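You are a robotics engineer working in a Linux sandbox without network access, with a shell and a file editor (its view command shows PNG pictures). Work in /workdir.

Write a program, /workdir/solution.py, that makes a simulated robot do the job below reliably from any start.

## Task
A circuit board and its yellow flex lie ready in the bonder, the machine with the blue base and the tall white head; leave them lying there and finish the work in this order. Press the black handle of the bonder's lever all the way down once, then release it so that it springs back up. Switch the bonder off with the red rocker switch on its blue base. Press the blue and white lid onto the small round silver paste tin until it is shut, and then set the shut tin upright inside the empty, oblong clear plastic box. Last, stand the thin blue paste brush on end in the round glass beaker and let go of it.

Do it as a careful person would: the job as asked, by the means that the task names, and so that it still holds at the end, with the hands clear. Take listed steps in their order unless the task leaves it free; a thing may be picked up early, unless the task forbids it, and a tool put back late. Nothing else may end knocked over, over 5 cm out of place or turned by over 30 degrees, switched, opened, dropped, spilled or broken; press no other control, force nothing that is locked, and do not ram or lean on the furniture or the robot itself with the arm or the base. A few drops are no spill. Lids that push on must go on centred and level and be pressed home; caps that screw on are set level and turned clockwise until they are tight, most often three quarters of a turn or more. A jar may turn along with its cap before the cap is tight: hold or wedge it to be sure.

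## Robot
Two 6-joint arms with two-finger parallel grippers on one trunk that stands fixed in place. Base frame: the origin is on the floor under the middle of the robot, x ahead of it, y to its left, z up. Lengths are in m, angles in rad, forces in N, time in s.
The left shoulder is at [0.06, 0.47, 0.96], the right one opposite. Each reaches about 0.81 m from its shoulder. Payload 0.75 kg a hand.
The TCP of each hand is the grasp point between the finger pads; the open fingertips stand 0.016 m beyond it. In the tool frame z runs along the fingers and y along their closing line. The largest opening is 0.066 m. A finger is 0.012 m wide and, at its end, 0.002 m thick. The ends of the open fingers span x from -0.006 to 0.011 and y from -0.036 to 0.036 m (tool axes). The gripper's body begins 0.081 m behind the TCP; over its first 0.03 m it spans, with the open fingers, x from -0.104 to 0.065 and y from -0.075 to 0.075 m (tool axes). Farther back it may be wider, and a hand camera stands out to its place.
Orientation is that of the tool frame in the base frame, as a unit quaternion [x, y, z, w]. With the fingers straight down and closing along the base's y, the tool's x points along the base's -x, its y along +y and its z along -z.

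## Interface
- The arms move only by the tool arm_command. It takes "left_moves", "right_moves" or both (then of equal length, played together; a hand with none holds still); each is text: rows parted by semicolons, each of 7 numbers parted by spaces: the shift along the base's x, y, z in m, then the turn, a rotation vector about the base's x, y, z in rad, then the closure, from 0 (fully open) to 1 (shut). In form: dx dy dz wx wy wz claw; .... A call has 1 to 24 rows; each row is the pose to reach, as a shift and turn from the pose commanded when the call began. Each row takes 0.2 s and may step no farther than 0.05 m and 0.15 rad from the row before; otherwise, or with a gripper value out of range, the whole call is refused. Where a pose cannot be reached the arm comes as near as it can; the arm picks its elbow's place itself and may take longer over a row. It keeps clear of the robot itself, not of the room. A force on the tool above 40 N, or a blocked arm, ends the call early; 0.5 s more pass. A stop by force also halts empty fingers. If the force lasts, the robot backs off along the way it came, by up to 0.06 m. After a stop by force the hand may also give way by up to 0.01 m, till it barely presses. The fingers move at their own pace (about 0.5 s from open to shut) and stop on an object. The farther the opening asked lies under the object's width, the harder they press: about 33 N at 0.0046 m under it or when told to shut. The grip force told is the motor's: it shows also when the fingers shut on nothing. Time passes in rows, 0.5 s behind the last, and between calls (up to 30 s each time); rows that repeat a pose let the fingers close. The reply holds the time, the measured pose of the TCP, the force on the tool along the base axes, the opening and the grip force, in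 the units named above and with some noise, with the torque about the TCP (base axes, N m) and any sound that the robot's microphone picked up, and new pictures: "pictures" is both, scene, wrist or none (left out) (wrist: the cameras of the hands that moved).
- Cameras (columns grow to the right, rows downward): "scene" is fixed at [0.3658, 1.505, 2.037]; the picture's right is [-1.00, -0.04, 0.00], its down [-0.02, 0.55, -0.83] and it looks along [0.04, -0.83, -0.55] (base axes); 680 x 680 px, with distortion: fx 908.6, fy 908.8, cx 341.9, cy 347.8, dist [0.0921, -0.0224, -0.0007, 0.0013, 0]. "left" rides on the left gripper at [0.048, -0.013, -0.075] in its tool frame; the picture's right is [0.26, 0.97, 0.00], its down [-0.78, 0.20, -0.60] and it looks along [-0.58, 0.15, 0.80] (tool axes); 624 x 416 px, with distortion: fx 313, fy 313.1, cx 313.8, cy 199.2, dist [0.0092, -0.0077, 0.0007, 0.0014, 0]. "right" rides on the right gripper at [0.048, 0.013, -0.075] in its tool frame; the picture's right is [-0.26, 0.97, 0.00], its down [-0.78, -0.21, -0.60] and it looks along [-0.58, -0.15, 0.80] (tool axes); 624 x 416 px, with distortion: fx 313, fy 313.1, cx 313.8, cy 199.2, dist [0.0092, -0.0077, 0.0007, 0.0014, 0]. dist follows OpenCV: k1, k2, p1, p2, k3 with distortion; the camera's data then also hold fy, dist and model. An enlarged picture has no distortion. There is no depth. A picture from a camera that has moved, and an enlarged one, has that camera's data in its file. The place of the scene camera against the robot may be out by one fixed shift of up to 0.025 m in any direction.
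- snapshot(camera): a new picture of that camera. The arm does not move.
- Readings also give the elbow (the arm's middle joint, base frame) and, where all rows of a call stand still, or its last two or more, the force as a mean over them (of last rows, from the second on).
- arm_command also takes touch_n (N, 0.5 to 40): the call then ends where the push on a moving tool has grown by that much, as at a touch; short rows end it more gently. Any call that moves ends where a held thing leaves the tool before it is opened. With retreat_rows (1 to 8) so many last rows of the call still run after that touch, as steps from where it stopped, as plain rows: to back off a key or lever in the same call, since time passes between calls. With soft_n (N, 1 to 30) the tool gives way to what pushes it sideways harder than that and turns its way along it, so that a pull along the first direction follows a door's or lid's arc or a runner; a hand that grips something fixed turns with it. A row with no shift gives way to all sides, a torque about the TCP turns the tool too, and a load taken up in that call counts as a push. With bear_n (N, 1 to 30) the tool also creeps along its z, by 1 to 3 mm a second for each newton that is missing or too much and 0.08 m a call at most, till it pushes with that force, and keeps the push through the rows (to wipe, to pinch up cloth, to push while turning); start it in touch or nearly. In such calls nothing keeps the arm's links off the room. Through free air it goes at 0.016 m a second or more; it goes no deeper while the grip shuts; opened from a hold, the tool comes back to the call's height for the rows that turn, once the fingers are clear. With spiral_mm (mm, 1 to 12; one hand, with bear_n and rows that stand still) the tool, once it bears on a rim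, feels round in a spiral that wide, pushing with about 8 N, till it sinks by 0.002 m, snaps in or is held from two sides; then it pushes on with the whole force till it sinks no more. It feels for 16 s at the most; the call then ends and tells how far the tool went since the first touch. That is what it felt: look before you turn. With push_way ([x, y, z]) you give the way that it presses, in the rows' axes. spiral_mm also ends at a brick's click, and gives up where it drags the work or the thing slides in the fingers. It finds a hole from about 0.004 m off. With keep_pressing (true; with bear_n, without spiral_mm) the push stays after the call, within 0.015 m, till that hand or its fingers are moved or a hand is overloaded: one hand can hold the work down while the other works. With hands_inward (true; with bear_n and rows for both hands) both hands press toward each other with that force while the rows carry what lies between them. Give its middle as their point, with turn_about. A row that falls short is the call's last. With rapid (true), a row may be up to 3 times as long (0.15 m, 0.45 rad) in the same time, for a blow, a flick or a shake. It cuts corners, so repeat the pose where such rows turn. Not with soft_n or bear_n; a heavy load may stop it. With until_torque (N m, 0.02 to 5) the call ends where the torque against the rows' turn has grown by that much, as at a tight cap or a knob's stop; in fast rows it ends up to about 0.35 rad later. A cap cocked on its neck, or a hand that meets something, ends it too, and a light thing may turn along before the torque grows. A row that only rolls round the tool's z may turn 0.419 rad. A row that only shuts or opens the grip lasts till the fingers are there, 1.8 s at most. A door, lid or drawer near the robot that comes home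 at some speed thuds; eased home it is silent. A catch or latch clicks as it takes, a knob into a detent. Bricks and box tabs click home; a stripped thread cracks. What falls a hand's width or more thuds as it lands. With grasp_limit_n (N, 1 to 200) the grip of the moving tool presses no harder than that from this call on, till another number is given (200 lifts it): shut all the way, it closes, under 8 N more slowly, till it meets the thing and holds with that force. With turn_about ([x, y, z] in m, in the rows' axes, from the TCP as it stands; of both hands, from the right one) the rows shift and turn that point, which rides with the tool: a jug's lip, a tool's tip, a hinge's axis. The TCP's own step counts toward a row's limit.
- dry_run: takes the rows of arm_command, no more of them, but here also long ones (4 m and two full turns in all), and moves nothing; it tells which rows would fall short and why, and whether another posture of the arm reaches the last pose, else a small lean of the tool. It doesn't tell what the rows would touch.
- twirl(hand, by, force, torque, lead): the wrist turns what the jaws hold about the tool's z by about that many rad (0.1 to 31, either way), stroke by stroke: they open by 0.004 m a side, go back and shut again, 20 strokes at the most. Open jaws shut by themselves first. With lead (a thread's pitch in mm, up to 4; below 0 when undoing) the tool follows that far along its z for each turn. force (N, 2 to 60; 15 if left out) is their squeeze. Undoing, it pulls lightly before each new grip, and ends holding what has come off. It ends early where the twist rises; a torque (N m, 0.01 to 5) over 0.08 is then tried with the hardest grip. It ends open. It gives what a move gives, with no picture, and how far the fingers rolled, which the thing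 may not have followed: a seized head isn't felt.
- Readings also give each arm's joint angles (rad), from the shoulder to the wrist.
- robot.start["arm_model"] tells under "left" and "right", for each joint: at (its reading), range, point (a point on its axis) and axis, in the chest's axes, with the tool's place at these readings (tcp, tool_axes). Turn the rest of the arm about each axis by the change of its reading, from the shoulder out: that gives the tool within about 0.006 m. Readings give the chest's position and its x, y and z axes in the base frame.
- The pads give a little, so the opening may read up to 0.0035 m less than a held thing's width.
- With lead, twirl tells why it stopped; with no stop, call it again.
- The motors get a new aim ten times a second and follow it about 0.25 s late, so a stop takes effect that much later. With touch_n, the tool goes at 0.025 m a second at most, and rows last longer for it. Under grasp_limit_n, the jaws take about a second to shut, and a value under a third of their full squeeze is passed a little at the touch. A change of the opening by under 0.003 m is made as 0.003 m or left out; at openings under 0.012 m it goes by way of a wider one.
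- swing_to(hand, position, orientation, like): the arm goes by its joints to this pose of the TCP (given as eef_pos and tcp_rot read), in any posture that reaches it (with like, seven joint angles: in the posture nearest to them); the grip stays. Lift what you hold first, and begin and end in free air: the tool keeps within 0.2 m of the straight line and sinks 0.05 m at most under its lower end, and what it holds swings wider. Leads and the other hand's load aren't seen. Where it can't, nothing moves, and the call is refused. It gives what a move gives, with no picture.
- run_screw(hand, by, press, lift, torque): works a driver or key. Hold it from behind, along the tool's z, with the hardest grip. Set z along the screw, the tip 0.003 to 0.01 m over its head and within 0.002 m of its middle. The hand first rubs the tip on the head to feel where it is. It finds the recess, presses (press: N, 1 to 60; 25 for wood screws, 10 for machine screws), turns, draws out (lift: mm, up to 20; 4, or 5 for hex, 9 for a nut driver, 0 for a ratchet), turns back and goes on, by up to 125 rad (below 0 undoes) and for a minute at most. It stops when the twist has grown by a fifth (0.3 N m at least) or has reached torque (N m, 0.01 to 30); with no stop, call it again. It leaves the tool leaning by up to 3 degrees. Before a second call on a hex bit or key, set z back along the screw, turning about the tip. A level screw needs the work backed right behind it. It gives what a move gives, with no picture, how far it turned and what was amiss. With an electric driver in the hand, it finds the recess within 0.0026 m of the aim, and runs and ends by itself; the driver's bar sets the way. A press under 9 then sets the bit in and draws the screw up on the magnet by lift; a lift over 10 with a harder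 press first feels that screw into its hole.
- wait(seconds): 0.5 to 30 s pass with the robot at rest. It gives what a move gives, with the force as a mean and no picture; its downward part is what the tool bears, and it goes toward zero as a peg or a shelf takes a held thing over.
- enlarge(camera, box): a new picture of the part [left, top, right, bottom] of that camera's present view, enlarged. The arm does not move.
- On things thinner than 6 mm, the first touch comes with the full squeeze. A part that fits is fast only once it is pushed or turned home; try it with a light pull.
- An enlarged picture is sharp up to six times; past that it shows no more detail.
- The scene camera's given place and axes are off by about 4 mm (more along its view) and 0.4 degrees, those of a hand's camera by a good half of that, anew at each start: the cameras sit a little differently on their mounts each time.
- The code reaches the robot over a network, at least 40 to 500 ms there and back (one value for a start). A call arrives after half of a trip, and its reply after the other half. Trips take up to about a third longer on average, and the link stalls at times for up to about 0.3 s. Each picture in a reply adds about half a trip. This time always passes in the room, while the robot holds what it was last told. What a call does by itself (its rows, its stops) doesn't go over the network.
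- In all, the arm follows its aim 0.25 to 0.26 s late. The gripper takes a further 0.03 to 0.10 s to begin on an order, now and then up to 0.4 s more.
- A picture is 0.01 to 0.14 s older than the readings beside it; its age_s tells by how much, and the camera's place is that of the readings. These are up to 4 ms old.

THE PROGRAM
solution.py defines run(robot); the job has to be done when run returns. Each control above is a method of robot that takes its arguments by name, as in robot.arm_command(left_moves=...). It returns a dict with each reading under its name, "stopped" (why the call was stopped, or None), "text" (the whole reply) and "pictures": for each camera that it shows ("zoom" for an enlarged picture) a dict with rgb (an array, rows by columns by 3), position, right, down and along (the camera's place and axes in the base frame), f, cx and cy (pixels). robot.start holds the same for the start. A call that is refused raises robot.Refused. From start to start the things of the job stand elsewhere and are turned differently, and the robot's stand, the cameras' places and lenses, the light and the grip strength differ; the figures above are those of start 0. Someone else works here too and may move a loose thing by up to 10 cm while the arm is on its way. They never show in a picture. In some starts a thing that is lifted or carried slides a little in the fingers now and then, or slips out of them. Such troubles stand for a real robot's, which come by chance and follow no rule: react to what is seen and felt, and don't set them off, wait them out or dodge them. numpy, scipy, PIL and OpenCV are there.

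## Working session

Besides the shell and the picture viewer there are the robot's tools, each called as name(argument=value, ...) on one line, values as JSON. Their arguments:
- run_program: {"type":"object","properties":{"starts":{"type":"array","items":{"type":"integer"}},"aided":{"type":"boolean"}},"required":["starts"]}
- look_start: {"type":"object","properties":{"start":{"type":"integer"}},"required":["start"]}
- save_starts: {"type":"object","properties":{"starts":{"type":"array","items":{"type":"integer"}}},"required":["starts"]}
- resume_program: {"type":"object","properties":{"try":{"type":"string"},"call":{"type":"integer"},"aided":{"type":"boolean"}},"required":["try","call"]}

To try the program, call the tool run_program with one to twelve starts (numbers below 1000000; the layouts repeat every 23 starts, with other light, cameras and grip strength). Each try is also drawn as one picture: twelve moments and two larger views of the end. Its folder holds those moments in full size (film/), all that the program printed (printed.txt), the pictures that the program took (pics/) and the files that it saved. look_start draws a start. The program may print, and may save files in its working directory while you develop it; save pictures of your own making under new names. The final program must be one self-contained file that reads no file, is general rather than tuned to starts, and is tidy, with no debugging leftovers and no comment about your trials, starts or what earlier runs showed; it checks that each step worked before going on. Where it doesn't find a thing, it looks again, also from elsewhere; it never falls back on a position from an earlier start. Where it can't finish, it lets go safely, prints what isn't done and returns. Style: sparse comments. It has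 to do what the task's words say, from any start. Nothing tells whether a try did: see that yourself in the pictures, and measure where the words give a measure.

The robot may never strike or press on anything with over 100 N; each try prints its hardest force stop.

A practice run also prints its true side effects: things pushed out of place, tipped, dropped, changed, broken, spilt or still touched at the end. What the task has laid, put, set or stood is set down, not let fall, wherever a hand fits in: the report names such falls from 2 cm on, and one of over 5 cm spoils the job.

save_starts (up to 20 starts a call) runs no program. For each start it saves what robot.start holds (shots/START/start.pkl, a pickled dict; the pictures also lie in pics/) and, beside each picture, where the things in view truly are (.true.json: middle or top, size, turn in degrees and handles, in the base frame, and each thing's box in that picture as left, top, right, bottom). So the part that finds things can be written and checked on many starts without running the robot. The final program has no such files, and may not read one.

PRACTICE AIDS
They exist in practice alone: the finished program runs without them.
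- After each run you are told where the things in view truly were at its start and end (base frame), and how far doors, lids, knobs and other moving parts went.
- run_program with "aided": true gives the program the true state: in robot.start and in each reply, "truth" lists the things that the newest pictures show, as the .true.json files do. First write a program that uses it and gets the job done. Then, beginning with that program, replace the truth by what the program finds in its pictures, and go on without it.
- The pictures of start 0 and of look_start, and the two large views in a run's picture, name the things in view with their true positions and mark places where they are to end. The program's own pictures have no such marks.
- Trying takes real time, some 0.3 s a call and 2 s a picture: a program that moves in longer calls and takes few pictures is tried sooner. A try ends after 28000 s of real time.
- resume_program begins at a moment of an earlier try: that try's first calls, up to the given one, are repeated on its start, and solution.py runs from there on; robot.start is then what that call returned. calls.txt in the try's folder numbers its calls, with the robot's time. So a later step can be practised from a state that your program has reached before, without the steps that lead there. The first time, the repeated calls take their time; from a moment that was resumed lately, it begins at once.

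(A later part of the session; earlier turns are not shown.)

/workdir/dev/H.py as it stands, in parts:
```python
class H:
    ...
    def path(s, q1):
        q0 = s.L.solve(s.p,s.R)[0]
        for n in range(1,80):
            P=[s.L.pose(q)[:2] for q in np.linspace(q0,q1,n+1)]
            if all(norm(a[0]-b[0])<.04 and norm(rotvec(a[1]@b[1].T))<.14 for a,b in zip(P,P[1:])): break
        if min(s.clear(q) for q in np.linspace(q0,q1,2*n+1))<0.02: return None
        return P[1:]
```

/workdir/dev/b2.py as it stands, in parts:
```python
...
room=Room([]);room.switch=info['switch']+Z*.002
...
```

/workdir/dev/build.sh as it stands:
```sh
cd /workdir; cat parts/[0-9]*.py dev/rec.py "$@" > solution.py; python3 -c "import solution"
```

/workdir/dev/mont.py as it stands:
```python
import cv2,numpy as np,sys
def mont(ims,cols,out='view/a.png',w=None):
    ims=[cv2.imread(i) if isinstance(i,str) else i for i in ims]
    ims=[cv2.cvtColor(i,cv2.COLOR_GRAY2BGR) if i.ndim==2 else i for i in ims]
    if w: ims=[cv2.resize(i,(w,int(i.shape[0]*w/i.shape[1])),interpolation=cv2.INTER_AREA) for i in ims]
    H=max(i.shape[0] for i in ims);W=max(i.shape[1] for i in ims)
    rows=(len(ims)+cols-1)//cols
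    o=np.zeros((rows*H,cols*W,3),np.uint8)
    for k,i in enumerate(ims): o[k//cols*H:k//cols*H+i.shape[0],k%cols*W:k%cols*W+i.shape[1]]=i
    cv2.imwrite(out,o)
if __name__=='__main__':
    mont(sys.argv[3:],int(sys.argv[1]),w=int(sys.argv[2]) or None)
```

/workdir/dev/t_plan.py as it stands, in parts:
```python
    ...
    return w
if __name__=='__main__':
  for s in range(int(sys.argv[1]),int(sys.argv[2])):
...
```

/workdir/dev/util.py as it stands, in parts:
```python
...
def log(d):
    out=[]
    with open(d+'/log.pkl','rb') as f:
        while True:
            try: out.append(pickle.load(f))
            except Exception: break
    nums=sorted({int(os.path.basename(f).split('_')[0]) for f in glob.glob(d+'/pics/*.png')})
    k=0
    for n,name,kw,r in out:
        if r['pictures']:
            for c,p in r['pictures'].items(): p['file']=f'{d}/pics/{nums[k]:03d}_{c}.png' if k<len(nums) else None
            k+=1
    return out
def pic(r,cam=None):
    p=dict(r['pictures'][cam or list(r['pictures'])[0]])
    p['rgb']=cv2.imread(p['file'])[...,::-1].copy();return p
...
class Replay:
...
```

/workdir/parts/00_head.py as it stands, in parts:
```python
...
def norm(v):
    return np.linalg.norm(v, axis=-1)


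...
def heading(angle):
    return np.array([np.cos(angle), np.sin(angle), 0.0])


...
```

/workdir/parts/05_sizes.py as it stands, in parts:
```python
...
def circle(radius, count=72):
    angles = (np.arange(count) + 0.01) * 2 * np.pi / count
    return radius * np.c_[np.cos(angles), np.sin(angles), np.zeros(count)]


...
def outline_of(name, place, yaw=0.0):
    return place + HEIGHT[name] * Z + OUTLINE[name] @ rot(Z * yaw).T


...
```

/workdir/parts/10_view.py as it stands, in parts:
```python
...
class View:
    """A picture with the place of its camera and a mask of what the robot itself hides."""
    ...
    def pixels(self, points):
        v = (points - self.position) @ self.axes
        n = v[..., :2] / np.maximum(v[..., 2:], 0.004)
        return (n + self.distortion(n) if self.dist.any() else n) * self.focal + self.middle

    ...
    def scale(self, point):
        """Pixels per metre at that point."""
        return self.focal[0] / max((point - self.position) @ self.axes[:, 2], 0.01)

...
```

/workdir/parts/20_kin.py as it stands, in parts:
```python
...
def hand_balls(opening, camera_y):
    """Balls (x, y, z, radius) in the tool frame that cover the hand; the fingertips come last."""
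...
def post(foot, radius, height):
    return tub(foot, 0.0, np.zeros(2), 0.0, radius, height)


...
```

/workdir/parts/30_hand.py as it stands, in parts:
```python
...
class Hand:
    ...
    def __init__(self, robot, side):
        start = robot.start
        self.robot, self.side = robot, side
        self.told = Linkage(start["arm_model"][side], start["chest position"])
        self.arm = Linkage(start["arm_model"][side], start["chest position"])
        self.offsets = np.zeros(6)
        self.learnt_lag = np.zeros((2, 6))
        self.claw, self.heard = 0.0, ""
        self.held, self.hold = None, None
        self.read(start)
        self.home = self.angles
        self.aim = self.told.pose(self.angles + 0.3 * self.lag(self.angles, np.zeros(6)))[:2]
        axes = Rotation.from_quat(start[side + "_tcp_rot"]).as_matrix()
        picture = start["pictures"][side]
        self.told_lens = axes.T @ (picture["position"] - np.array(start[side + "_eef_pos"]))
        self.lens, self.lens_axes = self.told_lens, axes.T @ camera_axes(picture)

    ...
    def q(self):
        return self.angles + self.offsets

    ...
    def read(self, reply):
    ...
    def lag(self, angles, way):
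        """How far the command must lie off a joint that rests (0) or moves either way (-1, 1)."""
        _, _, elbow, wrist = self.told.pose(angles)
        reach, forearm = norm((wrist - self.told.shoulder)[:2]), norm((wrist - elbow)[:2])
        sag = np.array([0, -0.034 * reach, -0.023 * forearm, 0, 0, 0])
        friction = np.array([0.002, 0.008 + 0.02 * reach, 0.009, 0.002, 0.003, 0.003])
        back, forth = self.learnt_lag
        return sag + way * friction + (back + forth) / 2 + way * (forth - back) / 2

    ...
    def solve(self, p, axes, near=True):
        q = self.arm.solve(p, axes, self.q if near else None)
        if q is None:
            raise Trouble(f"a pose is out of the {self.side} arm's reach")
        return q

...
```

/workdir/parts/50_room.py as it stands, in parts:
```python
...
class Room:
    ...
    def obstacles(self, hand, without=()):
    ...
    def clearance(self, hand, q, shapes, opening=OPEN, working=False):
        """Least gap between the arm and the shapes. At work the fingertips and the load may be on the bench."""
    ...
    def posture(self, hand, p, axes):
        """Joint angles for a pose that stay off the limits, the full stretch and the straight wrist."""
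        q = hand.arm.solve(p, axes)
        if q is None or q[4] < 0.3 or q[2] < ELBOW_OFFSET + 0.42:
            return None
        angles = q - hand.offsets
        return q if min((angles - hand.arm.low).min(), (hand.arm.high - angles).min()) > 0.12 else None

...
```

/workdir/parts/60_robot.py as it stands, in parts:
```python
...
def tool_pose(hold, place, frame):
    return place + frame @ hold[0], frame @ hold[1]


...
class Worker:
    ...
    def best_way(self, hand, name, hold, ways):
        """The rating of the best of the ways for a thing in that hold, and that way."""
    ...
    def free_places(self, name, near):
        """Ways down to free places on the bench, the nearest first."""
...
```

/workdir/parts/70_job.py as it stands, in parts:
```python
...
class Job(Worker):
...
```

View /workdir/runs/010_start1/film.png

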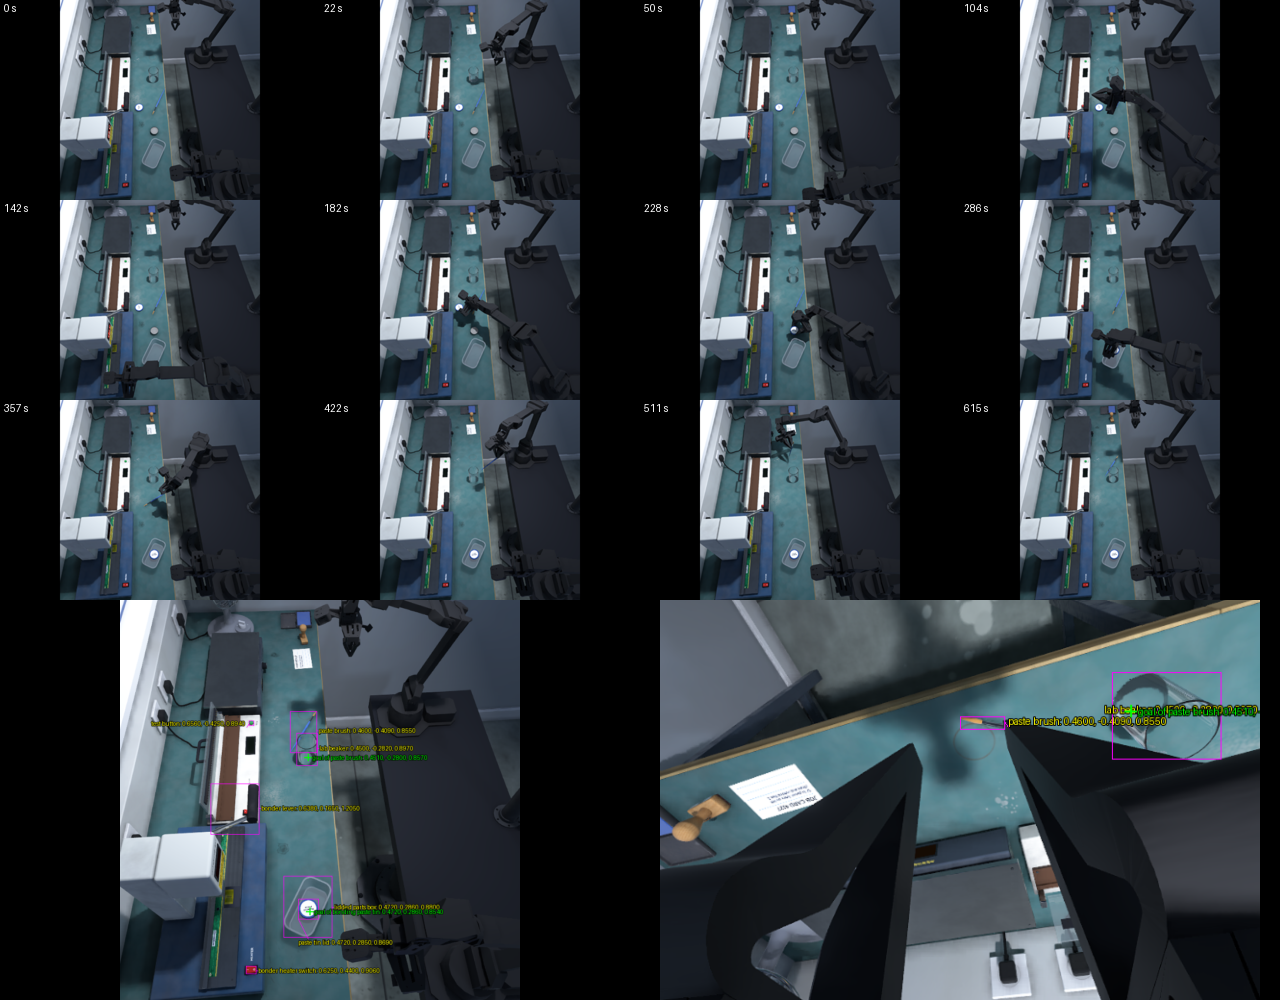

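```bash
cd /workdir && cat > dev/see.py <<'E'
import glob,time
exec(''.join(open(f).read() for f in sorted(glob.glob('parts/[0-9]*.py'))))
from util import *
def rundir(d): return d if '/' in d else sorted(glob.glob('runs/*_start'+d))[-1]
def views(d):
    L=log(rundir(d));out={};last=None
    for n,name,kw,r in L:
        if r['pictures']: last=r
        if name=='note' and 'view' in kw: out[n]=(last,kw)
    return out
def mk(e):
    last,kw=e;v=View(pic(last),kw['position'],kw['axes']);v.free=np.unpackbits(kw['free'])[:v.free.size].reshape(v.free.shape).astype(np.float32);return v
def state(d,e):
    kw=e[1];w=Job(Replay(rundir(d)));w.room.switch,w.room.yaw,w.room.things=kw['switch'],kw['yaw'],dict(kw['things'])
    for h,s in zip(w.hands,kw['hands']): vars(h).update(s);h.arm.shoulder=s['shoulder']
    return w
def draw(im,v,P,col):
    for p in np.clip(v.pixels(P),-999,9999): cv2.circle(im,(int(p[0]*16),int(p[1]*16)),20,col,-1,cv2.LINE_AA,4)
def show(d,ns,cols=3,w=500):
    V=views(d);ims=[]
    for n in ns:
        if n not in V: continue
        v=mk(V[n]);im=v.rgb[...,::-1].astype(np.uint8).copy()
        cv2.drawContours(im,cv2.findContours((v.free<.5).astype(np.uint8),cv2.RETR_LIST,cv2.CHAIN_APPROX_NONE)[0],-1,(0,160,160),1)
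        for k,(p,y) in V[n][1]['things'].items(): draw(im,v,outline_of(k,p,y)[::3],(0,0,255))
        cv2.putText(im,str(n),(5,22),0,.8,(0,255,0),2);ims.append(im)
    return ims
if __name__=='__main__':
    ims=[]
    for a in sys.argv[1:]:
        d,r=a.split(':');ims+=show(d,[n for x in r.split(',') for n in range(int(x.split('-')[0]),int(x.split('-')[-1])+1)])
    mont(ims,4 if len(ims)>6 else 3,w=400 if len(ims)>6 else 500)
E
python3 - <<'E'
import sys;sys.path.insert(0,'dev')
from see import *
for d in '146':
    for n,name,kw,r in log(rundir(d)):
        if r.get('stopped') or r.get('heard'): print(d,n,r.get('stopped'),r.get('heard'))
E
grep -h '!!' runs/010_start*/trace.txt | sed 's/^ *//' | uniq | cut -c1-100
```

```text
1 42 None thud
1 56 None click
1 95 None snap
1 163 stopped in row 6 (right hand): the held thing left the tool; the commanded pose is now the measured one None
4 42 None thud
4 57 None click
4 209 None snap
4 403 stopped in row 1 (right hand): the force on the tool passed its limit at 40 N (the readings are from after the stop); the commanded pose is now the measured one None
6 42 None thud
6 56 None click
6 99 None snap
!! [104] Trouble('the box is not where it was')
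!! [163] Trouble('the right arm was stopped by a force')
!! [164] Trouble('the brush is not in the fingers')
!! [182] Trouble('the brush is not where it was')
!! [202] Trouble('the right arm finds no clear way')
!! [202] Trouble('the beaker is not where it was')
!! [241] Trouble('the brush and the beaker are not seen together')
!! [241] Trouble('the right arm finds no clear way')
!! [284] Trouble('the brush is not to be found')
!! [83] Trouble('the lid cannot be brought to its place in this hold')
!! [117] Trouble('the lid cannot be brought to its place in this hold')
!! [244] Trouble('the box is not where it was')
!! [329] Trouble('the brush and the beaker are not seen together')
!! [375] Trouble('the brush and the beaker are not seen together')
!! [403] Trouble('the right fingers were stopped by a force')
!! [410] Trouble('the beaker is not where it was')
!! [462] Trouble('the brush and the beaker are not seen together')
!! [519] Trouble('the brush and the beaker are not seen together')
!! [530] Trouble("a pose is out of the right arm's reach")
!! [133] Trouble('the box is not where it was')
!! [133] Trouble('the left arm finds no clear way')
!! [167] Trouble('the shut tin is not to be found')
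!! [204] Trouble('the box is not where it was')
!! [204] Trouble('the left arm finds no clear way')
!! [238] Trouble('the shut tin is not to be found')
!! [274] Trouble('the box is not where it was')
!! [274] Trouble('the left arm finds no clear way')
```

```bash
cd /workdir && python3 dev/see.py 1:104,182,228-241 4:244,318-325 6:128-133
```

```text
(no output)
```

View /workdir/view/a.png

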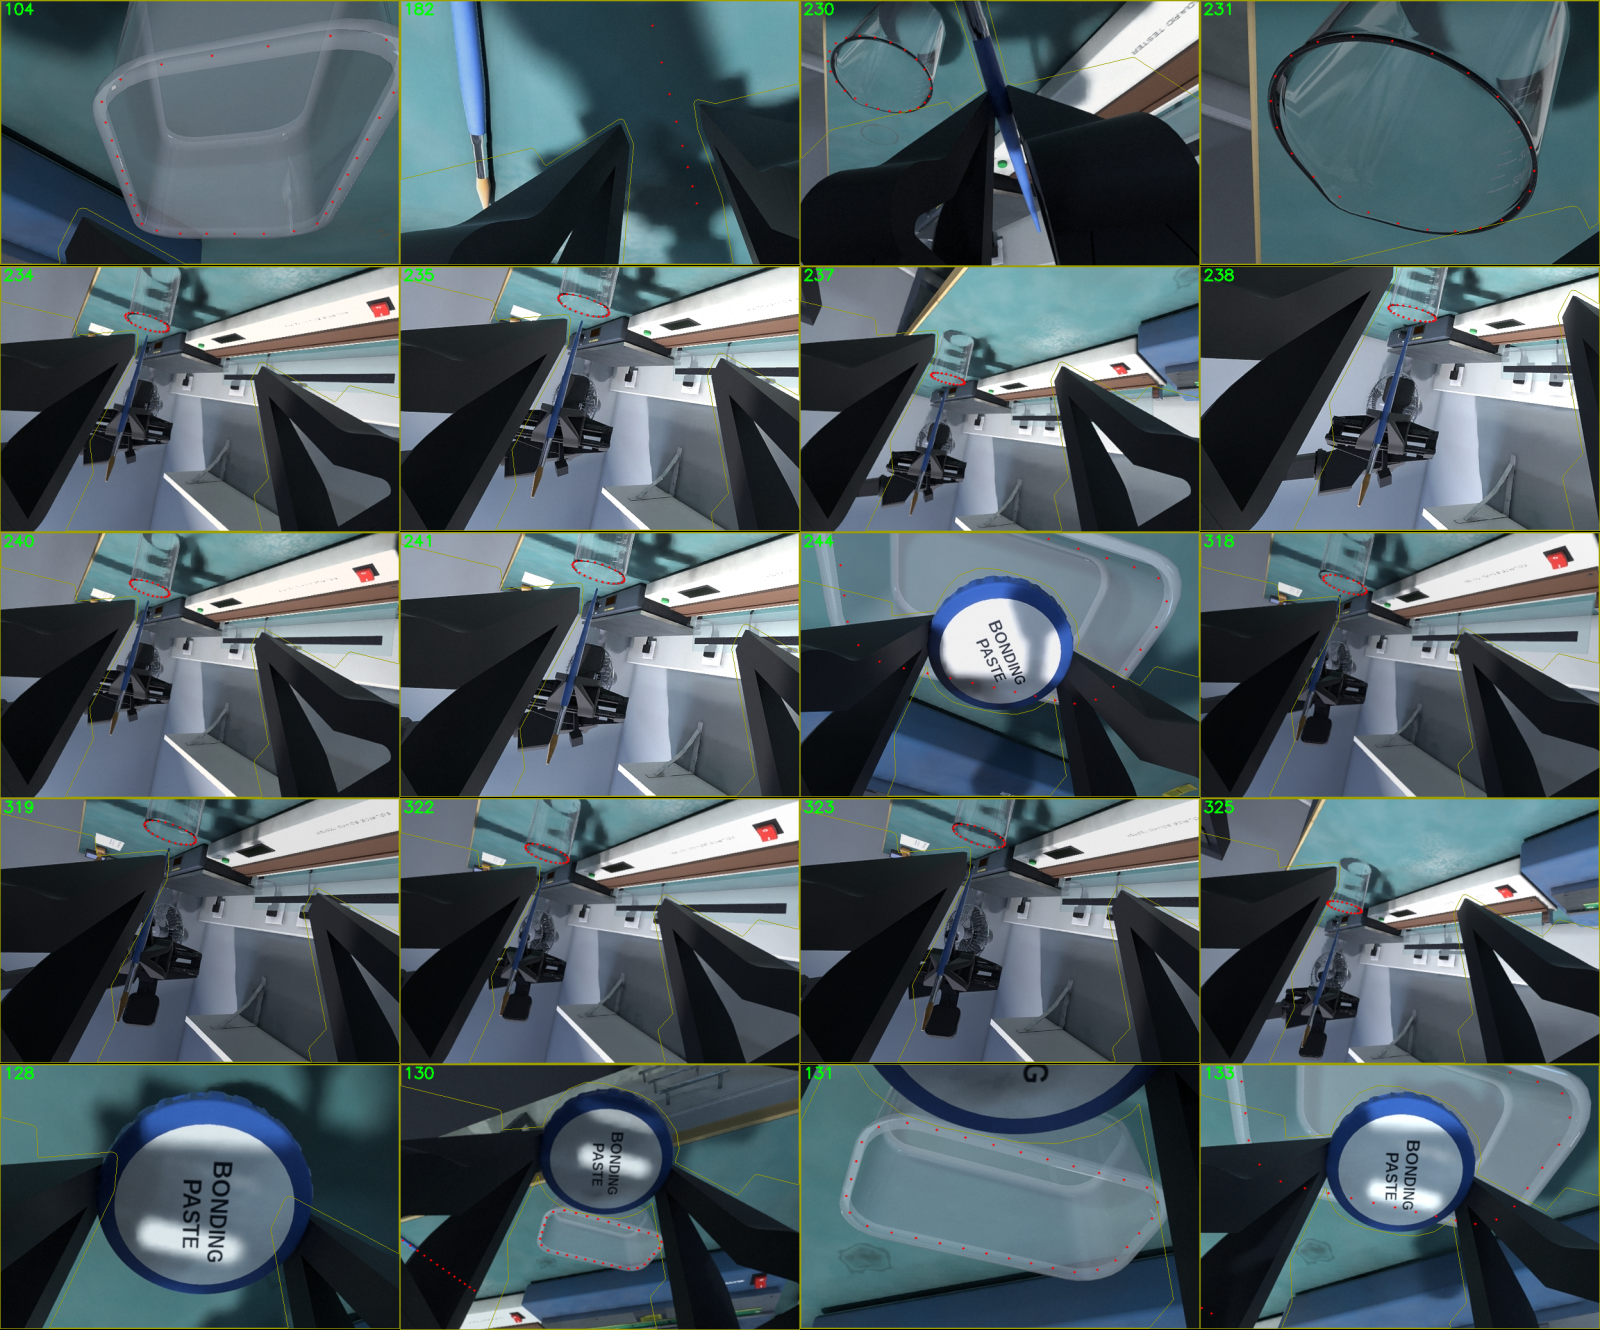

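```bash
cd /workdir && cat > dev/b6.py <<'E'
from see import *
np.set_printoptions(precision=3)
def prof(w,h,goal):
    room=w.room;sh=room.obstacles(h);print('start',h.q,'goal',goal)
    print([round(room.clearance(h,q,sh,round(h.opening,2))*1000) for q in np.linspace(h.q,goal,20)])
    p,axes=h.p,h.axes
    via=room.posture(h,p+.1*Z-.04*heading(h.q[0]),axes)
    if via is not None: print('up',[round(room.clearance(h,q,sh,round(h.opening,2))*1000) for q in np.linspace(h.q,via,10)])
for d,n,k in (('6',133,0),('1',241,1)):
    w=state(d,views(d)[n]);h=w.hands[k]
    for ways in w.free_places(h.held,h.p):
        r,way=w.best_way(h,h.held,h.hold,ways)
        if r>0: break
    print(way[-1][0],r);prof(w,h,h.solve(*tool_pose(h.hold,*way[0]),False))
V=views('4');w=state('4',V[83]);h=w.left;print(w.room.things,h.hold)
E
python3 dev/b6.py | sed 's/np.float64//g'; sed -n '/\[6[0-9]\] shut_tin/,/\[84\]/p' runs/010_start4/trace.txt | cut -c1-140 | head -50; grep -A12 '\[37[5-9]\] put_aside' runs/010_start4/trace.txt | cut -c1-170;  grep -B22 '!! \[403' runs/010_start4/trace.txt | cut -c1-170 | head -24
```

```text
[0.431 0.198 0.85 ] 2.215787811863403
start [-0.578  0.103  1.84  -0.     1.207  0.081] goal [-0.61   0.465  1.435 -0.     1.251 -0.211]
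[24, 20, 17, 15, 14, 12, 10, 9, 7, 5, 3, 1, 0, 2, 6, 11, 16, 21, 26, 31]
up [24, 34, 43, 54, 64, 75, 86, 92, 85, 79]
[ 0.496 -0.17   0.849] 2.035401589429447
start [0.106 0.361 1.364 1.103 1.796 1.275] goal [ 0.572  0.673  1.082 -0.     1.398 -1.495]
[33, 15, 4, 16, 29, 39, 44, 46, 37, 30, 23, 18, 8, -6, -9, -9, -8, -1, 19, 14]
up [33, 40, 49, 58, 69, 79, 90, 101, 111, 121]
{'tin': (array([0.463, 0.142, 0.852]), (0.004363323111644942)), 'box': (array([0.421, 0.291, 0.849]), (1.8510961172479325)), 'brush': (array([ 0.433, -0.022,  0.851]), (1.6406094968746698)), 'beaker': (array([ 0.432, -0.267,  0.853]), (0.004363323055102977))} None
[62] shut_tin
 [62] find tin
  [62] travel left q-0.35,0.20,1.40,-0.08,1.30,0.35
  [64] survey . tin
   -> (tin)
  [64] inspect left tin
   -> ([462.7 142.1 852. ] 0.004)
  -> ([462.7 142.1 852. ] 0.004)
 [65] fetch lid .
  [65] find lid
   [65] travel left q-0.00,-0.34,1.58,-0.00,1.90,-0.01
   [66] travel right q0.61,0.33,1.40,0.08,0.92,-0.17
   [68] survey . lid
    -> (lid)
   [68] inspect right lid
    -> ([522.2 -40.  854.8] 0.004)
   -> ([522.2 -40.  854.8] 0.004)
  [69] pick right lid ([-4.3  0.  18.3] x[-73.2   0.  -68.2]z[ 68.2   0.  -73.2]) (([522.2 -40.  889.8] x[98.  19.9  0. ]z[  0.   0. 100.]) 
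   [70] travel right q0.92,0.58,1.42,-0.78,0.69,1.22
   [72] survey .
    -> (lid)
   [72] inspect right lid
    -> ([521.4 -40.  854.9] 0.004)
   [74] inspect right lid
    -> ([521.6 -39.6 854.5] 0.004)
   [77] inspect right lid
    -> ([521.6 -39.7 854.7] 0.004)
   [79] inspect right lid
    -> ([521.9 -39.6 854.7] 0.004)
   -> None held ([520.  -39.7 875.3] x[98.  19.7 -1.6]z[  1.4   1.  100. ]) hold [-4.8 -0.  18.8] 0.0538 
  -> right
 [82] remeasure right
  -> None held ([521.2 -39.8 877. ] x[98.  19.7  0.5]z[ -1.    2.8 100. ]) hold [-5.4 -0.  16.8] 0.0538 
 [83] bring right tin . 0.130
  !! [83] Trouble('the lid cannot be brought to its place in this hold')
 !! [83] Trouble('the lid cannot be brought to its place in this hold')
[83] recover
 [83] put_aside right
  [83] carry right (([ 480.  -170.4  885.8] x[ 69.7 -71.7   0. ]z[  0.   0. 100.]) ([ 480.  -170.4  850.8] x[ 69.7 -71.7   0. ]z[  0.   0. 1
   [83] travel right q0.88,0.63,1.33,-0.76,1.34,1.93
    -> None held ([ 477.3 -169.   885.6] x[ 70.  -71.4  -1. ]z[  1.6   0.1 100. ]) hold [-5.4 -0.  16.8] 0.0538 
   -> None held ([ 477.3 -169.   885.6] x[ 70.  -71.4  -1. ]z[  1.6   0.1 100. ]) hold [-5.4 -0.  16.8] 0.0538 
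  [84] set_down right ([ 480.  -170.4  850.8] x[ 69.7 -71.7   0. ]z[  0.   0. 100.])
 [375] put_aside right
  [375] carry right (([ 480.7 -330.4  885.8] x[-50.1 -86.5   0. ]z[  0.   0. 100.]) ([ 480.7 -330.4  850.8] x[-50.1 -86.5   0. ]z[  0.   0. 100.]))
   [375] travel right q0.20,0.22,1.75,0.18,1.05,-0.92
    -> None held ([ 480.2 -326.6  886.2] x[-49.7 -86.8  -1.3]z[ -0.4  -1.2 100. ]) hold [16.6  0.  39.8] 0.0082 
   -> None held ([ 480.2 -326.6  886.2] x[-49.7 -86.8  -1.3]z[ -0.4  -1.2 100. ]) hold [16.6  0.  39.8] 0.0082 
  [377] set_down right ([ 480.7 -330.4  850.8] x[-50.1 -86.5   0. ]z[  0.   0. 100.])
   [381] let_go right 0.040
    [382] forget_load right
[384] stand_brush
 [384] find beaker
  [384] travel left q-0.00,-0.34,1.58,-0.00,1.90,-0.01
  [386] travel right q0.28,-0.05,1.54,0.21,1.52,-1.00
  [388] survey . beaker
   -> ([ 435.2 -266.   854.7] 0.004)
  -> ([ 435.2 -266.   854.7] 0.004)
 [389] fetch brush .
  [389] find brush
   [389] travel right q0.09,-0.09,1.81,0.00,1.42,-1.01
   [391] survey . brush
    -> (brush)
   [391] inspect right brush
    -> ([ 486.3 -325.4  850.8] -2.112)
   -> ([ 486.3 -325.4  850.8] -2.112)
  [392] pick right brush ([23.6 -0.  18.3] x[ 82.5  -0.  -56.5]z[-56.5   0.  -82.5]) (([ 486.3 -325.4  885.8] x[-51.5 -85.7   0. ]z[  0.   0. 100.]) ([ 486.3 -325.4  850.
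   [393] travel right q-0.00,0.14,2.06,0.78,0.76,-1.56
   [395] survey .
    -> ()
   [395] inspect right brush
    -> ([ 487.3 -323.7  850.8] -2.112)
   [396] inspect right brush
    -> ([ 486.4 -323.2  850.8] -2.127)
   [398] inspect right brush
    -> ([ 487.3 -323.7  850.8] -2.112)
   [401] inspect right brush
    -> ([ 487.3 -323.7  852.1] -2.112)
   !! [403] Trouble('the right fingers were stopped by a force')
  !! [403] Trouble('the right fingers were stopped by a force')
```

```bash
cd /workdir && cat > dev/b7.py <<'E'
from see import *
np.set_printoptions(precision=3)
L=log(rundir('4'))
for n,name,kw,r in L:
    if 393<=n<=406 and name=='arm_command': print(n,r['t'],r['right_eef_pos'],r['right_contact_force'],r['right_opening'],[ (t['centre'],t.get('tilt')) for t in r['truth'] if 'beaker' in t['name']])
V=views('4');w=state('4',V[402]);h=w.right
b=hand_balls(.03,.013);P=h.p+b[:,:3]@h.axes.T;d=post(w.room.things['beaker'][0],.036,.095)(P)-b[:,3];print(b[d.argmin()],d.min())
print((outline_of('beaker',*w.room.things['beaker'])[::6]-h.p)@h.axes)
ims=[]
for d,n in (('1',238),('1',241),('4',323)):
    V=views(d);v=mk(V[n]);w=state(d,V[n]);h=w.right;im=(255*(v.rgb[...,::-1]/255)**.6).astype(np.uint8).copy()
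    im=cv2.resize(im,None,fx=3,fy=3,interpolation=cv2.INTER_CUBIC)
    for b in hand_balls(.01,.013):
        P=h.p+h.axes@b[:3];c=v.pixels(P)*3;cv2.circle(im,(int(c[0]),int(c[1])),int(b[3]*v.scale(P)*3),(0,0,255),1)
    c=v.pixels(h.p-.06*h.axes[:,2])*3;ims.append(cv2.getRectSubPix(im,(600,520),(float(c[0]),float(c[1]))))
mont(ims,3)
E
python3 dev/b7.py
```

```text
393 622.5 [0.3886, -0.4289, 1.0121] [0.2, 0.5, -2.3] 0.03 [([0.429, -0.267, 0.897], 0)]
394 625.2 [0.4602, -0.3703, 0.9009] [-7.1, -0.6, -4.3] 0.03 [([0.429, -0.267, 0.897], 0)]
398 629.1 [0.4738, -0.3482, 0.8924] [3.1, 0.8, -2.3] 0.03 [([0.429, -0.267, 0.897], 0)]
400 630.8 [0.4739, -0.3495, 0.8727] [-2.6, -2.3, -0.9] 0.0296 [([0.429, -0.267, 0.897], 0)]
401 632.2 [0.476, -0.3504, 0.8723] [-9.9, -3.4, 10.8] 0.0308 [([0.429, -0.267, 0.897], 0)]
403 633.2 [0.4755, -0.3495, 0.8727] [2.4, 0.8, 0.3] 0.0238 [([0.429, -0.267, 0.897], 0)]
404 634.5 [0.4754, -0.3495, 0.8726] [-0.2, 0.4, 1.0] 0.0441 [([0.429, -0.267, 0.897], 0)]
405 636.5 [0.4669, -0.3696, 0.9164] [5.6, 0.4, -1.3] 0.0441 [([0.429, -0.267, 0.897], 0)]
406 639.0 [0.3712, -0.3934, 1.016] [-0.1, 0.3, -2.9] 0.0441 [([0.429, -0.267, 0.897], 0)]
[-0.009  0.035 -0.058  0.02 ] 0.027060090996470786
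[[-0.097  0.047 -0.028]
 [-0.107  0.06  -0.021]
 [-0.111  0.077 -0.019]
 [-0.107  0.094 -0.022]
 [-0.097  0.107 -0.029]
 [-0.083  0.111 -0.039]
 [-0.069  0.106 -0.049]
 [-0.058  0.093 -0.056]
 [-0.055  0.076 -0.058]
 [-0.059  0.059 -0.055]
 [-0.069  0.047 -0.048]
 [-0.083  0.042 -0.038]]
```

View /workdir/view/a.png

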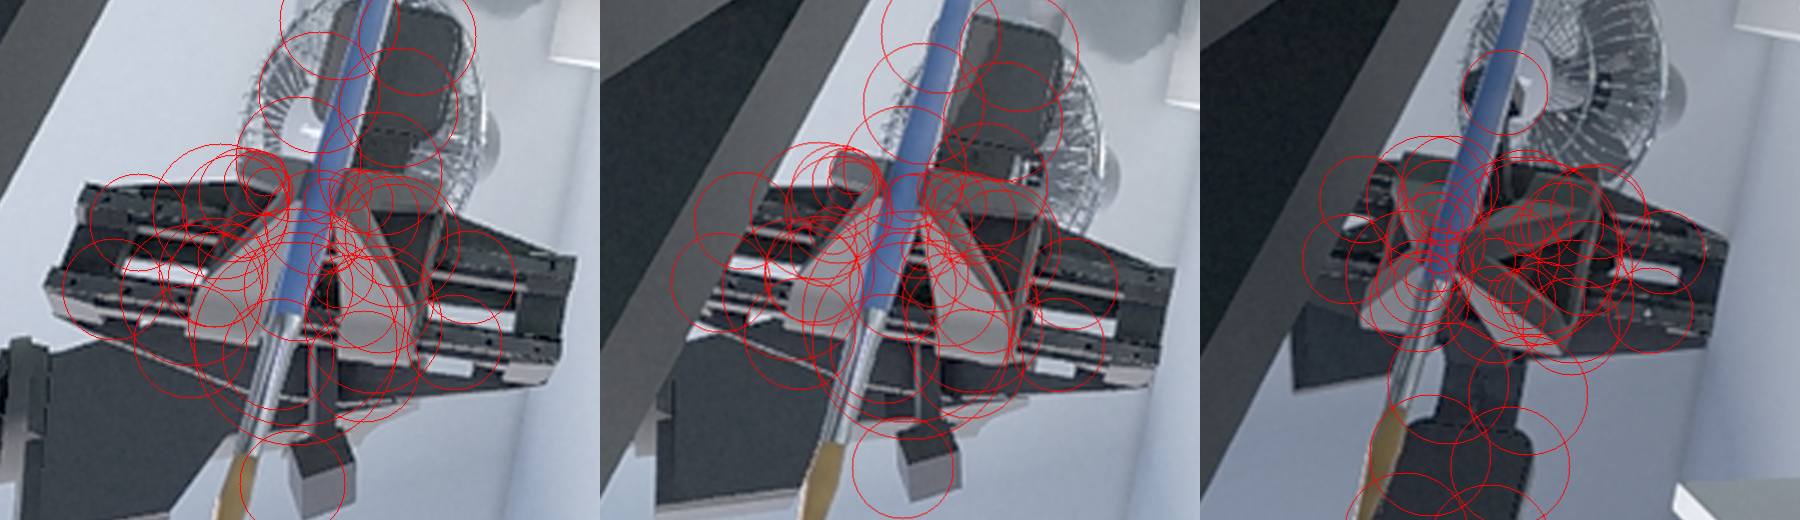

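```bash
cd /workdir && cat > dev/moves.py <<'E'
from see import *
for d in sys.argv[1:]:
    last={};prev={}
    for n,name,kw,r in log(rundir(d)):
        for t in r.get('truth',[]):
            k=t['name']
            if k in ('lab beaker','lidded parts box','bonding paste tin','paste tin lid','paste brush'):
                c=np.array(t['centre'])
                held=any(norm(np.array(r.get(s+'_eef_pos',prev.get(s,[9,9,9])))-c)<.05 for s in ('left','right'))
                if k in last and norm(c-last[k][1])>.004 and not held: print(d,last[k][0],n,name,k,last[k][1]*1000,c*1000,t.get('tilt'),'tcp',[round(norm(np.array(r.get(s+'_eef_pos',[9,9,9]))-last[k][1]),2) for s in ('left','right')])
                last[k]=n,c
        for s in ('left','right'):
            if s+'_eef_pos' in r: prev[s]=r[s+'_eef_pos']
E
python3 dev/moves.py 1 4 6 | sed 's/np.float64//g'; tail -12 runs/010_start4/trace.txt | cut -c1-200
```

```text
1 162 163 arm_command paste brush [426. -83. 887.] [ 436. -110.  855.] 0 tcp [(0.63), (0.12)]
1 179 180 arm_command paste brush [ 436. -110.  855.] [ 458. -183.  855.] 18 tcp [(0.67), (0.06)]
4 313 314 arm_command paste brush [ 358. -181. 1055.] [ 394. -239. 1114.] 66 tcp [(0.66), (0.14)]
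4 314 315 arm_command paste brush [ 394. -239. 1114.] [ 416. -235. 1066.] 66 tcp [(0.71), (0.03)]
4 319 320 arm_command paste brush [ 415. -235. 1066.] [ 422. -267. 1081.] 63 tcp [(0.22), (0.08)]
4 334 335 arm_command paste brush [ 390. -176.  882.] [ 390. -176.  855.] 18 tcp [(0.25), (0.05)]
4 366 367 arm_command lab beaker [ 430. -267.  897.] [ 437. -289.  906.] 26 tcp [(0.31), (0.1)]
4 368 369 enlarge lab beaker [ 437. -289.  906.] [ 428. -269.  899.] 3 tcp [(15.0), (15.0)]
4 470 471 arm_command paste brush [ 475. -323.  885.] [ 474. -323.  855.] 18 tcp [(0.4), (0.03)]
4 526 527 arm_command lab beaker [ 429. -267.  897.] [ 423. -272.  902.] 9 tcp [(0.25), (0.05)]
4 528 529 arm_command lab beaker [ 413. -284.  907.] [ 362. -312.  887.] 88 tcp [(0.25), (0.05)]
4 529 530 arm_command paste brush [ 420. -298.  958.] [ 426. -300.  854.] 54 tcp [(0.24), (0.02)]
4 529 530 arm_command lab beaker [ 362. -312.  887.] [ 358. -308.  886.] 90 tcp [(0.27), (0.1)]
    -> None held ([ 472.4 -225.9  891.5] x[-46.7  88.3   5. ]z[ 9.8 -0.5 99.5]) hold [20.  -0.2 50.2] 0.0078 
   -> None held ([ 472.4 -225.9  891.5] x[-46.7  88.3   5. ]z[ 9.8 -0.5 99.5]) hold [20.  -0.2 50.2] 0.0078 
  [520] set_down right ([ 480.2 -210.4  850.8] x[-50.9  86.1   0. ]z[  0.   0. 100.])
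   [528] let_go right 0.040
    [529] forget_load right
    !! [530] Trouble("a pose is out of the right arm's reach")
   !! [530] Trouble("a pose is out of the right arm's reach")
  !! [530] Trouble("a pose is out of the right arm's reach")
 !! [530] Trouble("a pose is out of the right arm's reach")
[530] recover
[530] travel left q-0.00,-0.34,1.58,-0.00,1.90,-0.01
[532] travel right q-0.00,-0.35,1.58,-0.05,1.90,-0.03
```

```bash
cd /workdir && cat > dev/calls.py <<'E'
from see import *
d,side,a,b=sys.argv[1:5]
for n,name,kw,r in log(rundir(d)):
    if int(a)<=n<=int(b) and name=='arm_command':
        k=list(kw)[0];rows=np.array([[float(x) for x in q.split()] for q in kw[k].split(';')])
        print(n,r['t'],k[0],len(rows),(rows[-1,:3]*1000).round(1),'p',(np.array(r[side+'_eef_pos'])*1000).round(1),'q',np.delete(r[side+'_joint angles'],2),'F',r[side+'_contact_force'],r[side+'_opening'],r.get('heard') or '',(r['stopped'] or '')[:70],*[l[:150] for l in r['text'].split('\n') if l.split(':')[0] not in r and 'stopped' not in l])
E
python3 dev/calls.py 4 right 363 370;python3 dev/calls.py 4 right 519 529; sed -n '/\[35[0-9]\] see_brush/,/\[370\]/p' runs/010_start4/trace.txt | grep -v survey | cut -c1-150 | head -20
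```

```text
363 572.3 l 2 [ 0.9  1.3 12.7] p [ 421.  -239.  1099.4] q [0.16 0.28 1.42 1.04 1.73 1.37] F [4.0, 0.8, 0.2] 0.0082  
366 575.5 r 6 [  1.3 -25.9   6.8] p [ 422.6 -262.3 1107.6] q [0.12 0.27 1.37 0.98 1.79 1.37] F [12.1, 0.5, 4.1] 0.0082  
367 579.7 r 18 [   6.8   -7.8 -114.2] p [ 425.2 -269.6  992.5] q [0.1  0.36 1.63 0.94 1.59 1.09] F [3.3, 0.6, -0.4] 0.0082  
370 583.0 l 6 [-0.5 42.  12. ] p [ 425.1 -269.9  992.4] q [0.1  0.36 1.63 0.94 1.59 1.09] F [3.4, 0.5, -1.1] 0.0082  
520 825.2 r 16 [  39.4   63.7 -181.4] p [ 459.3 -214.9  934.7] q [ 0.83  0.67  1.17 -0.66  1.69  1.96] F [2.3, 2.9, 4.5] 0.0078  
521 826.0 r 7 [ -2.    1.7 -29.5] p [ 459.4 -215.6  933. ] q [ 0.83  0.67  1.17 -0.66  1.69  1.96] F [2.1, 1.0, 4.4] 0.0078  
522 827.1 r 6 [-1.3  2.4 -4.5] p [ 449.6 -223.3  930.3] q [ 0.82  0.69  1.16 -0.64  1.76  1.9 ] F [-14.7, -15.3, -1.8] 0.0078  
523 827.9 r 8 [-1.1  2.6 -3.4] p [ 448.7 -224.1  930.4] q [ 0.82  0.69  1.16 -0.64  1.77  1.89] F [-12.8, -13.5, -0.6] 0.0078  
524 828.6 r 8 [-0.9  1.2 -1.4] p [ 448.8 -224.1  930.4] q [ 0.82  0.69  1.16 -0.64  1.77  1.89] F [-11.5, -12.3, -0.5] 0.0078  
525 829.4 r 8 [-0.6  0.2 -0.9] p [ 448.8 -224.1  930.4] q [ 0.82  0.69  1.16 -0.64  1.77  1.89] F [-11.2, -11.7, -1.1] 0.0078  
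526 830.1 r 8 [-0.4  0.5 -0.6] p [ 448.9 -224.1  930.4] q [ 0.82  0.69  1.16 -0.64  1.77  1.89] F [-10.8, -10.6, 0.9] 0.0078  
527 831.1 r 8 [-0.3  0.5 -0.5] p [ 441.6 -235.2  937.7] q [ 0.81  0.71  1.12 -0.63  1.87  1.8 ] F [-14.7, -14.8, -0.5] 0.0078  
528 833.9 r 18 [ -0.8   0.1 -12.5] p [ 435.3 -251.9  931.4] q [ 0.78  0.75  1.11 -0.62  1.96  1.74] F [12.0, 9.3, 5.3] 0.0078  
529 835.0 r 7 [-21.9 -52.6  43.8] p [ 417.6 -281.6  959. ] q [ 0.73  0.77  1.08 -0.65  2.19  1.54] F [-8.9, -8.0, 0.7] 0.0078  
```

```bash
cd /workdir && python3 - <<'E'
import sys;sys.path.insert(0,'dev')
from see import *
for d in '146':
  L=log(rundir(d));base=set(L[2][3])
  for n,name,kw,r in L:
    if name=='arm_command':
        x={k:v for k,v in r.items() if k not in base and 'mean force' not in k and 'allow' not in k and k!='heard'}
        if x: print(d,n,x)
E
```

```text
1 163 {'stopped in row 6 (right hand)': 'the held thing left the tool; the commanded pose is now the measured one'}
4 403 {'stops so far': '1, the hardest at 40 N', 'stopped in row 1 (right hand)': 'the force on the tool passed its limit at 40 N (the readings are from after the stop); the commanded pose is now the measured one'}
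4 404 {'stops so far': '1, the hardest at 40 N'}
4 405 {'stops so far': '1, the hardest at 40 N'}
4 406 {'stops so far': '1, the hardest at 40 N'}
4 408 {'stops so far': '1, the hardest at 40 N'}
4 412 {'stops so far': '1, the hardest at 40 N'}
4 413 {'stops so far': '1, the hardest at 40 N'}
4 415 {'stops so far': '1, the hardest at 40 N'}
4 417 {'stops so far': '1, the hardest at 40 N'}
4 419 {'stops so far': '1, the hardest at 40 N'}
4 421 {'stops so far': '1, the hardest at 40 N'}
4 422 {'stops so far': '1, the hardest at 40 N'}
4 425 {'stops so far': '1, the hardest at 40 N'}
4 428 {'stops so far': '1, the hardest at 40 N'}
4 429 {'stops so far': '1, the hardest at 40 N'}
4 433 {'stops so far': '1, the hardest at 40 N'}
4 434 {'stops so far': '1, the hardest at 40 N'}
4 436 {'stops so far': '1, the hardest at 40 N'}
4 437 {'stops so far': '1, the hardest at 40 N'}
4 438 {'stops so far': '1, the hardest at 40 N'}
4 439 {'stops so far': '1, the hardest at 40 N'}
4 441 {'stops so far': '1, the hardest at 40 N'}
4 442 {'stops so far': '1, the hardest at 40 N'}
4 443 {'stops so far': '1, the hardest at 40 N'}
4 444 {'stops so far': '1, the hardest at 40 N'}
4 447 {'stops so far': '1, the hardest at 40 N'}
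4 448 {'stops so far': '1, the hardest at 40 N'}
4 449 {'stops so far': '1, the hardest at 40 N'}
4 450 {'stops so far': '1, the hardest at 40 N'}
4 453 {'stops so far': '1, the hardest at 40 N'}
4 454 {'stops so far': '1, the hardest at 40 N'}
4 457 {'stops so far': '1, the hardest at 40 N'}
4 460 {'stops so far': '1, the hardest at 40 N'}
4 463 {'stops so far': '1, the hardest at 40 N'}
4 464 {'stops so far': '1, the hardest at 40 N'}
4 465 {'stops so far': '1, the hardest at 40 N'}
4 466 {'stops so far': '1, the hardest at 40 N'}
4 467 {'stops so far': '1, the hardest at 40 N'}
4 468 {'stops so far': '1, the hardest at 40 N'}
4 469 {'stops so far': '1, the hardest at 40 N'}
4 470 {'stops so far': '1, the hardest at 40 N'}
4 471 {'stops so far': '1, the hardest at 40 N'}
4 472 {'stops so far': '1, the hardest at 40 N'}
4 473 {'stops so far': '1, the hardest at 40 N'}
4 474 {'stops so far': '1, the hardest at 40 N'}
4 477 {'stops so far': '1, the hardest at 40 N'}
4 480 {'stops so far': '1, the hardest at 40 N'}
4 481 {'stops so far': '1, the hardest at 40 N'}
4 485 {'stops so far': '1, the hardest at 40 N'}
4 486 {'stops so far': '1, the hardest at 40 N'}
4 487 {'stops so far': '1, the hardest at 40 N'}
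4 488 {'stops so far': '1, the hardest at 40 N'}
4 490 {'stops so far': '1, the hardest at 40 N'}
4 491 {'stops so far': '1, the hardest at 40 N'}
4 492 {'stops so far': '1, the hardest at 40 N'}
4 493 {'stops so far': '1, the hardest at 40 N'}
4 495 {'stops so far': '1, the hardest at 40 N'}
4 496 {'stops so far': '1, the hardest at 40 N'}
4 497 {'stops so far': '1, the hardest at 40 N'}
4 498 {'stops so far': '1, the hardest at 40 N'}
4 501 {'stops so far': '1, the hardest at 40 N'}
4 502 {'stops so far': '1, the hardest at 40 N'}
4 503 {'stops so far': '1, the hardest at 40 N'}
4 504 {'stops so far': '1, the hardest at 40 N'}
4 507 {'stops so far': '1, the hardest at 40 N'}
4 510 {'stops so far': '1, the hardest at 40 N'}
4 511 {'stops so far': '1, the hardest at 40 N'}
4 514 {'stops so far': '1, the hardest at 40 N'}
4 517 {'stops so far': '1, the hardest at 40 N'}
4 520 {'right hand out of reach, approached as far as the arm can': 'row 12 (row 12: the arm would meet the other arm; short by 0.01 m and 0.087 rad)', 'stops so far': '1, the hardest at 40 N'}
4 521 {'right hand out of reach, approached as far as the arm can': 'row 1 (row 1: the arm would meet the other arm; short by 0.018 m and 0.087 rad)', 'stops so far': '1, the hardest at 40 N'}
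4 522 {'right hand out of reach, approached as far as the arm can': 'row 2 (row 2: the arm would meet the other arm; short by 0.012 m and 0.035 rad)', 'stops so far': '1, the hardest at 40 N'}
4 523 {'right hand out of reach, approached as far as the arm can': 'row 1 (row 1: the arm would meet the other arm; short by 0.008 m and 0.07 rad)', 'stops so far': '1, the hardest at 40 N'}
4 524 {'right hand out of reach, approached as far as the arm can': 'row 1 (row 1: the arm would meet the other arm; short by 0.01 m and 0.087 rad)', 'stops so far': '1, the hardest at 40 N'}
4 525 {'right hand out of reach, approached as far as the arm can': 'row 1 (row 1: the arm would meet the other arm; short by 0.01 m and 0.087 rad)', 'stops so far': '1, the hardest at 40 N'}
4 526 {'right hand out of reach, approached as far as the arm can': 'row 1 (row 1: the arm would meet the other arm; short by 0.01 m and 0.087 rad)', 'stops so far': '1, the hardest at 40 N'}
4 527 {'right hand out of reach, approached as far as the arm can': 'row 2 (row 2: the arm would meet the other arm; short by 0.007 m and 0.052 rad)', 'stops so far': '1, the hardest at 40 N'}
4 528 {'right hand out of reach, approached as far as the arm can': 'row 11 (row 11: the arm would meet the other arm; short by 0.004 m and 0.017 rad)', 'the right forearm leant on something, up to 7 N': '', 'stops so far': '1, the hardest at 40 N'}
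4 529 {'right hand out of reach, approached as far as the arm can': 'row 3 (row 3: joint 5 at its end (1 is at the shoulder); short by 0.008 m and 0.052 rad)', 'the right forearm leant on something, up to 7 N': '', 'stops so far': '1, the hardest at 40 N'}
4 530 {'stops so far': '1, the hardest at 40 N'}
4 531 {'stops so far': '1, the hardest at 40 N'}
4 532 {'stops so far': '1, the hardest at 40 N'}
4 533 {'right hand out of reach, approached as far as the arm can': 'row 1 (row 1: joint 5 at its end (1 is at the shoulder); short by 0.021 m and 0.105 rad)', 'stops so far': '1, the hardest at 40 N'}
```

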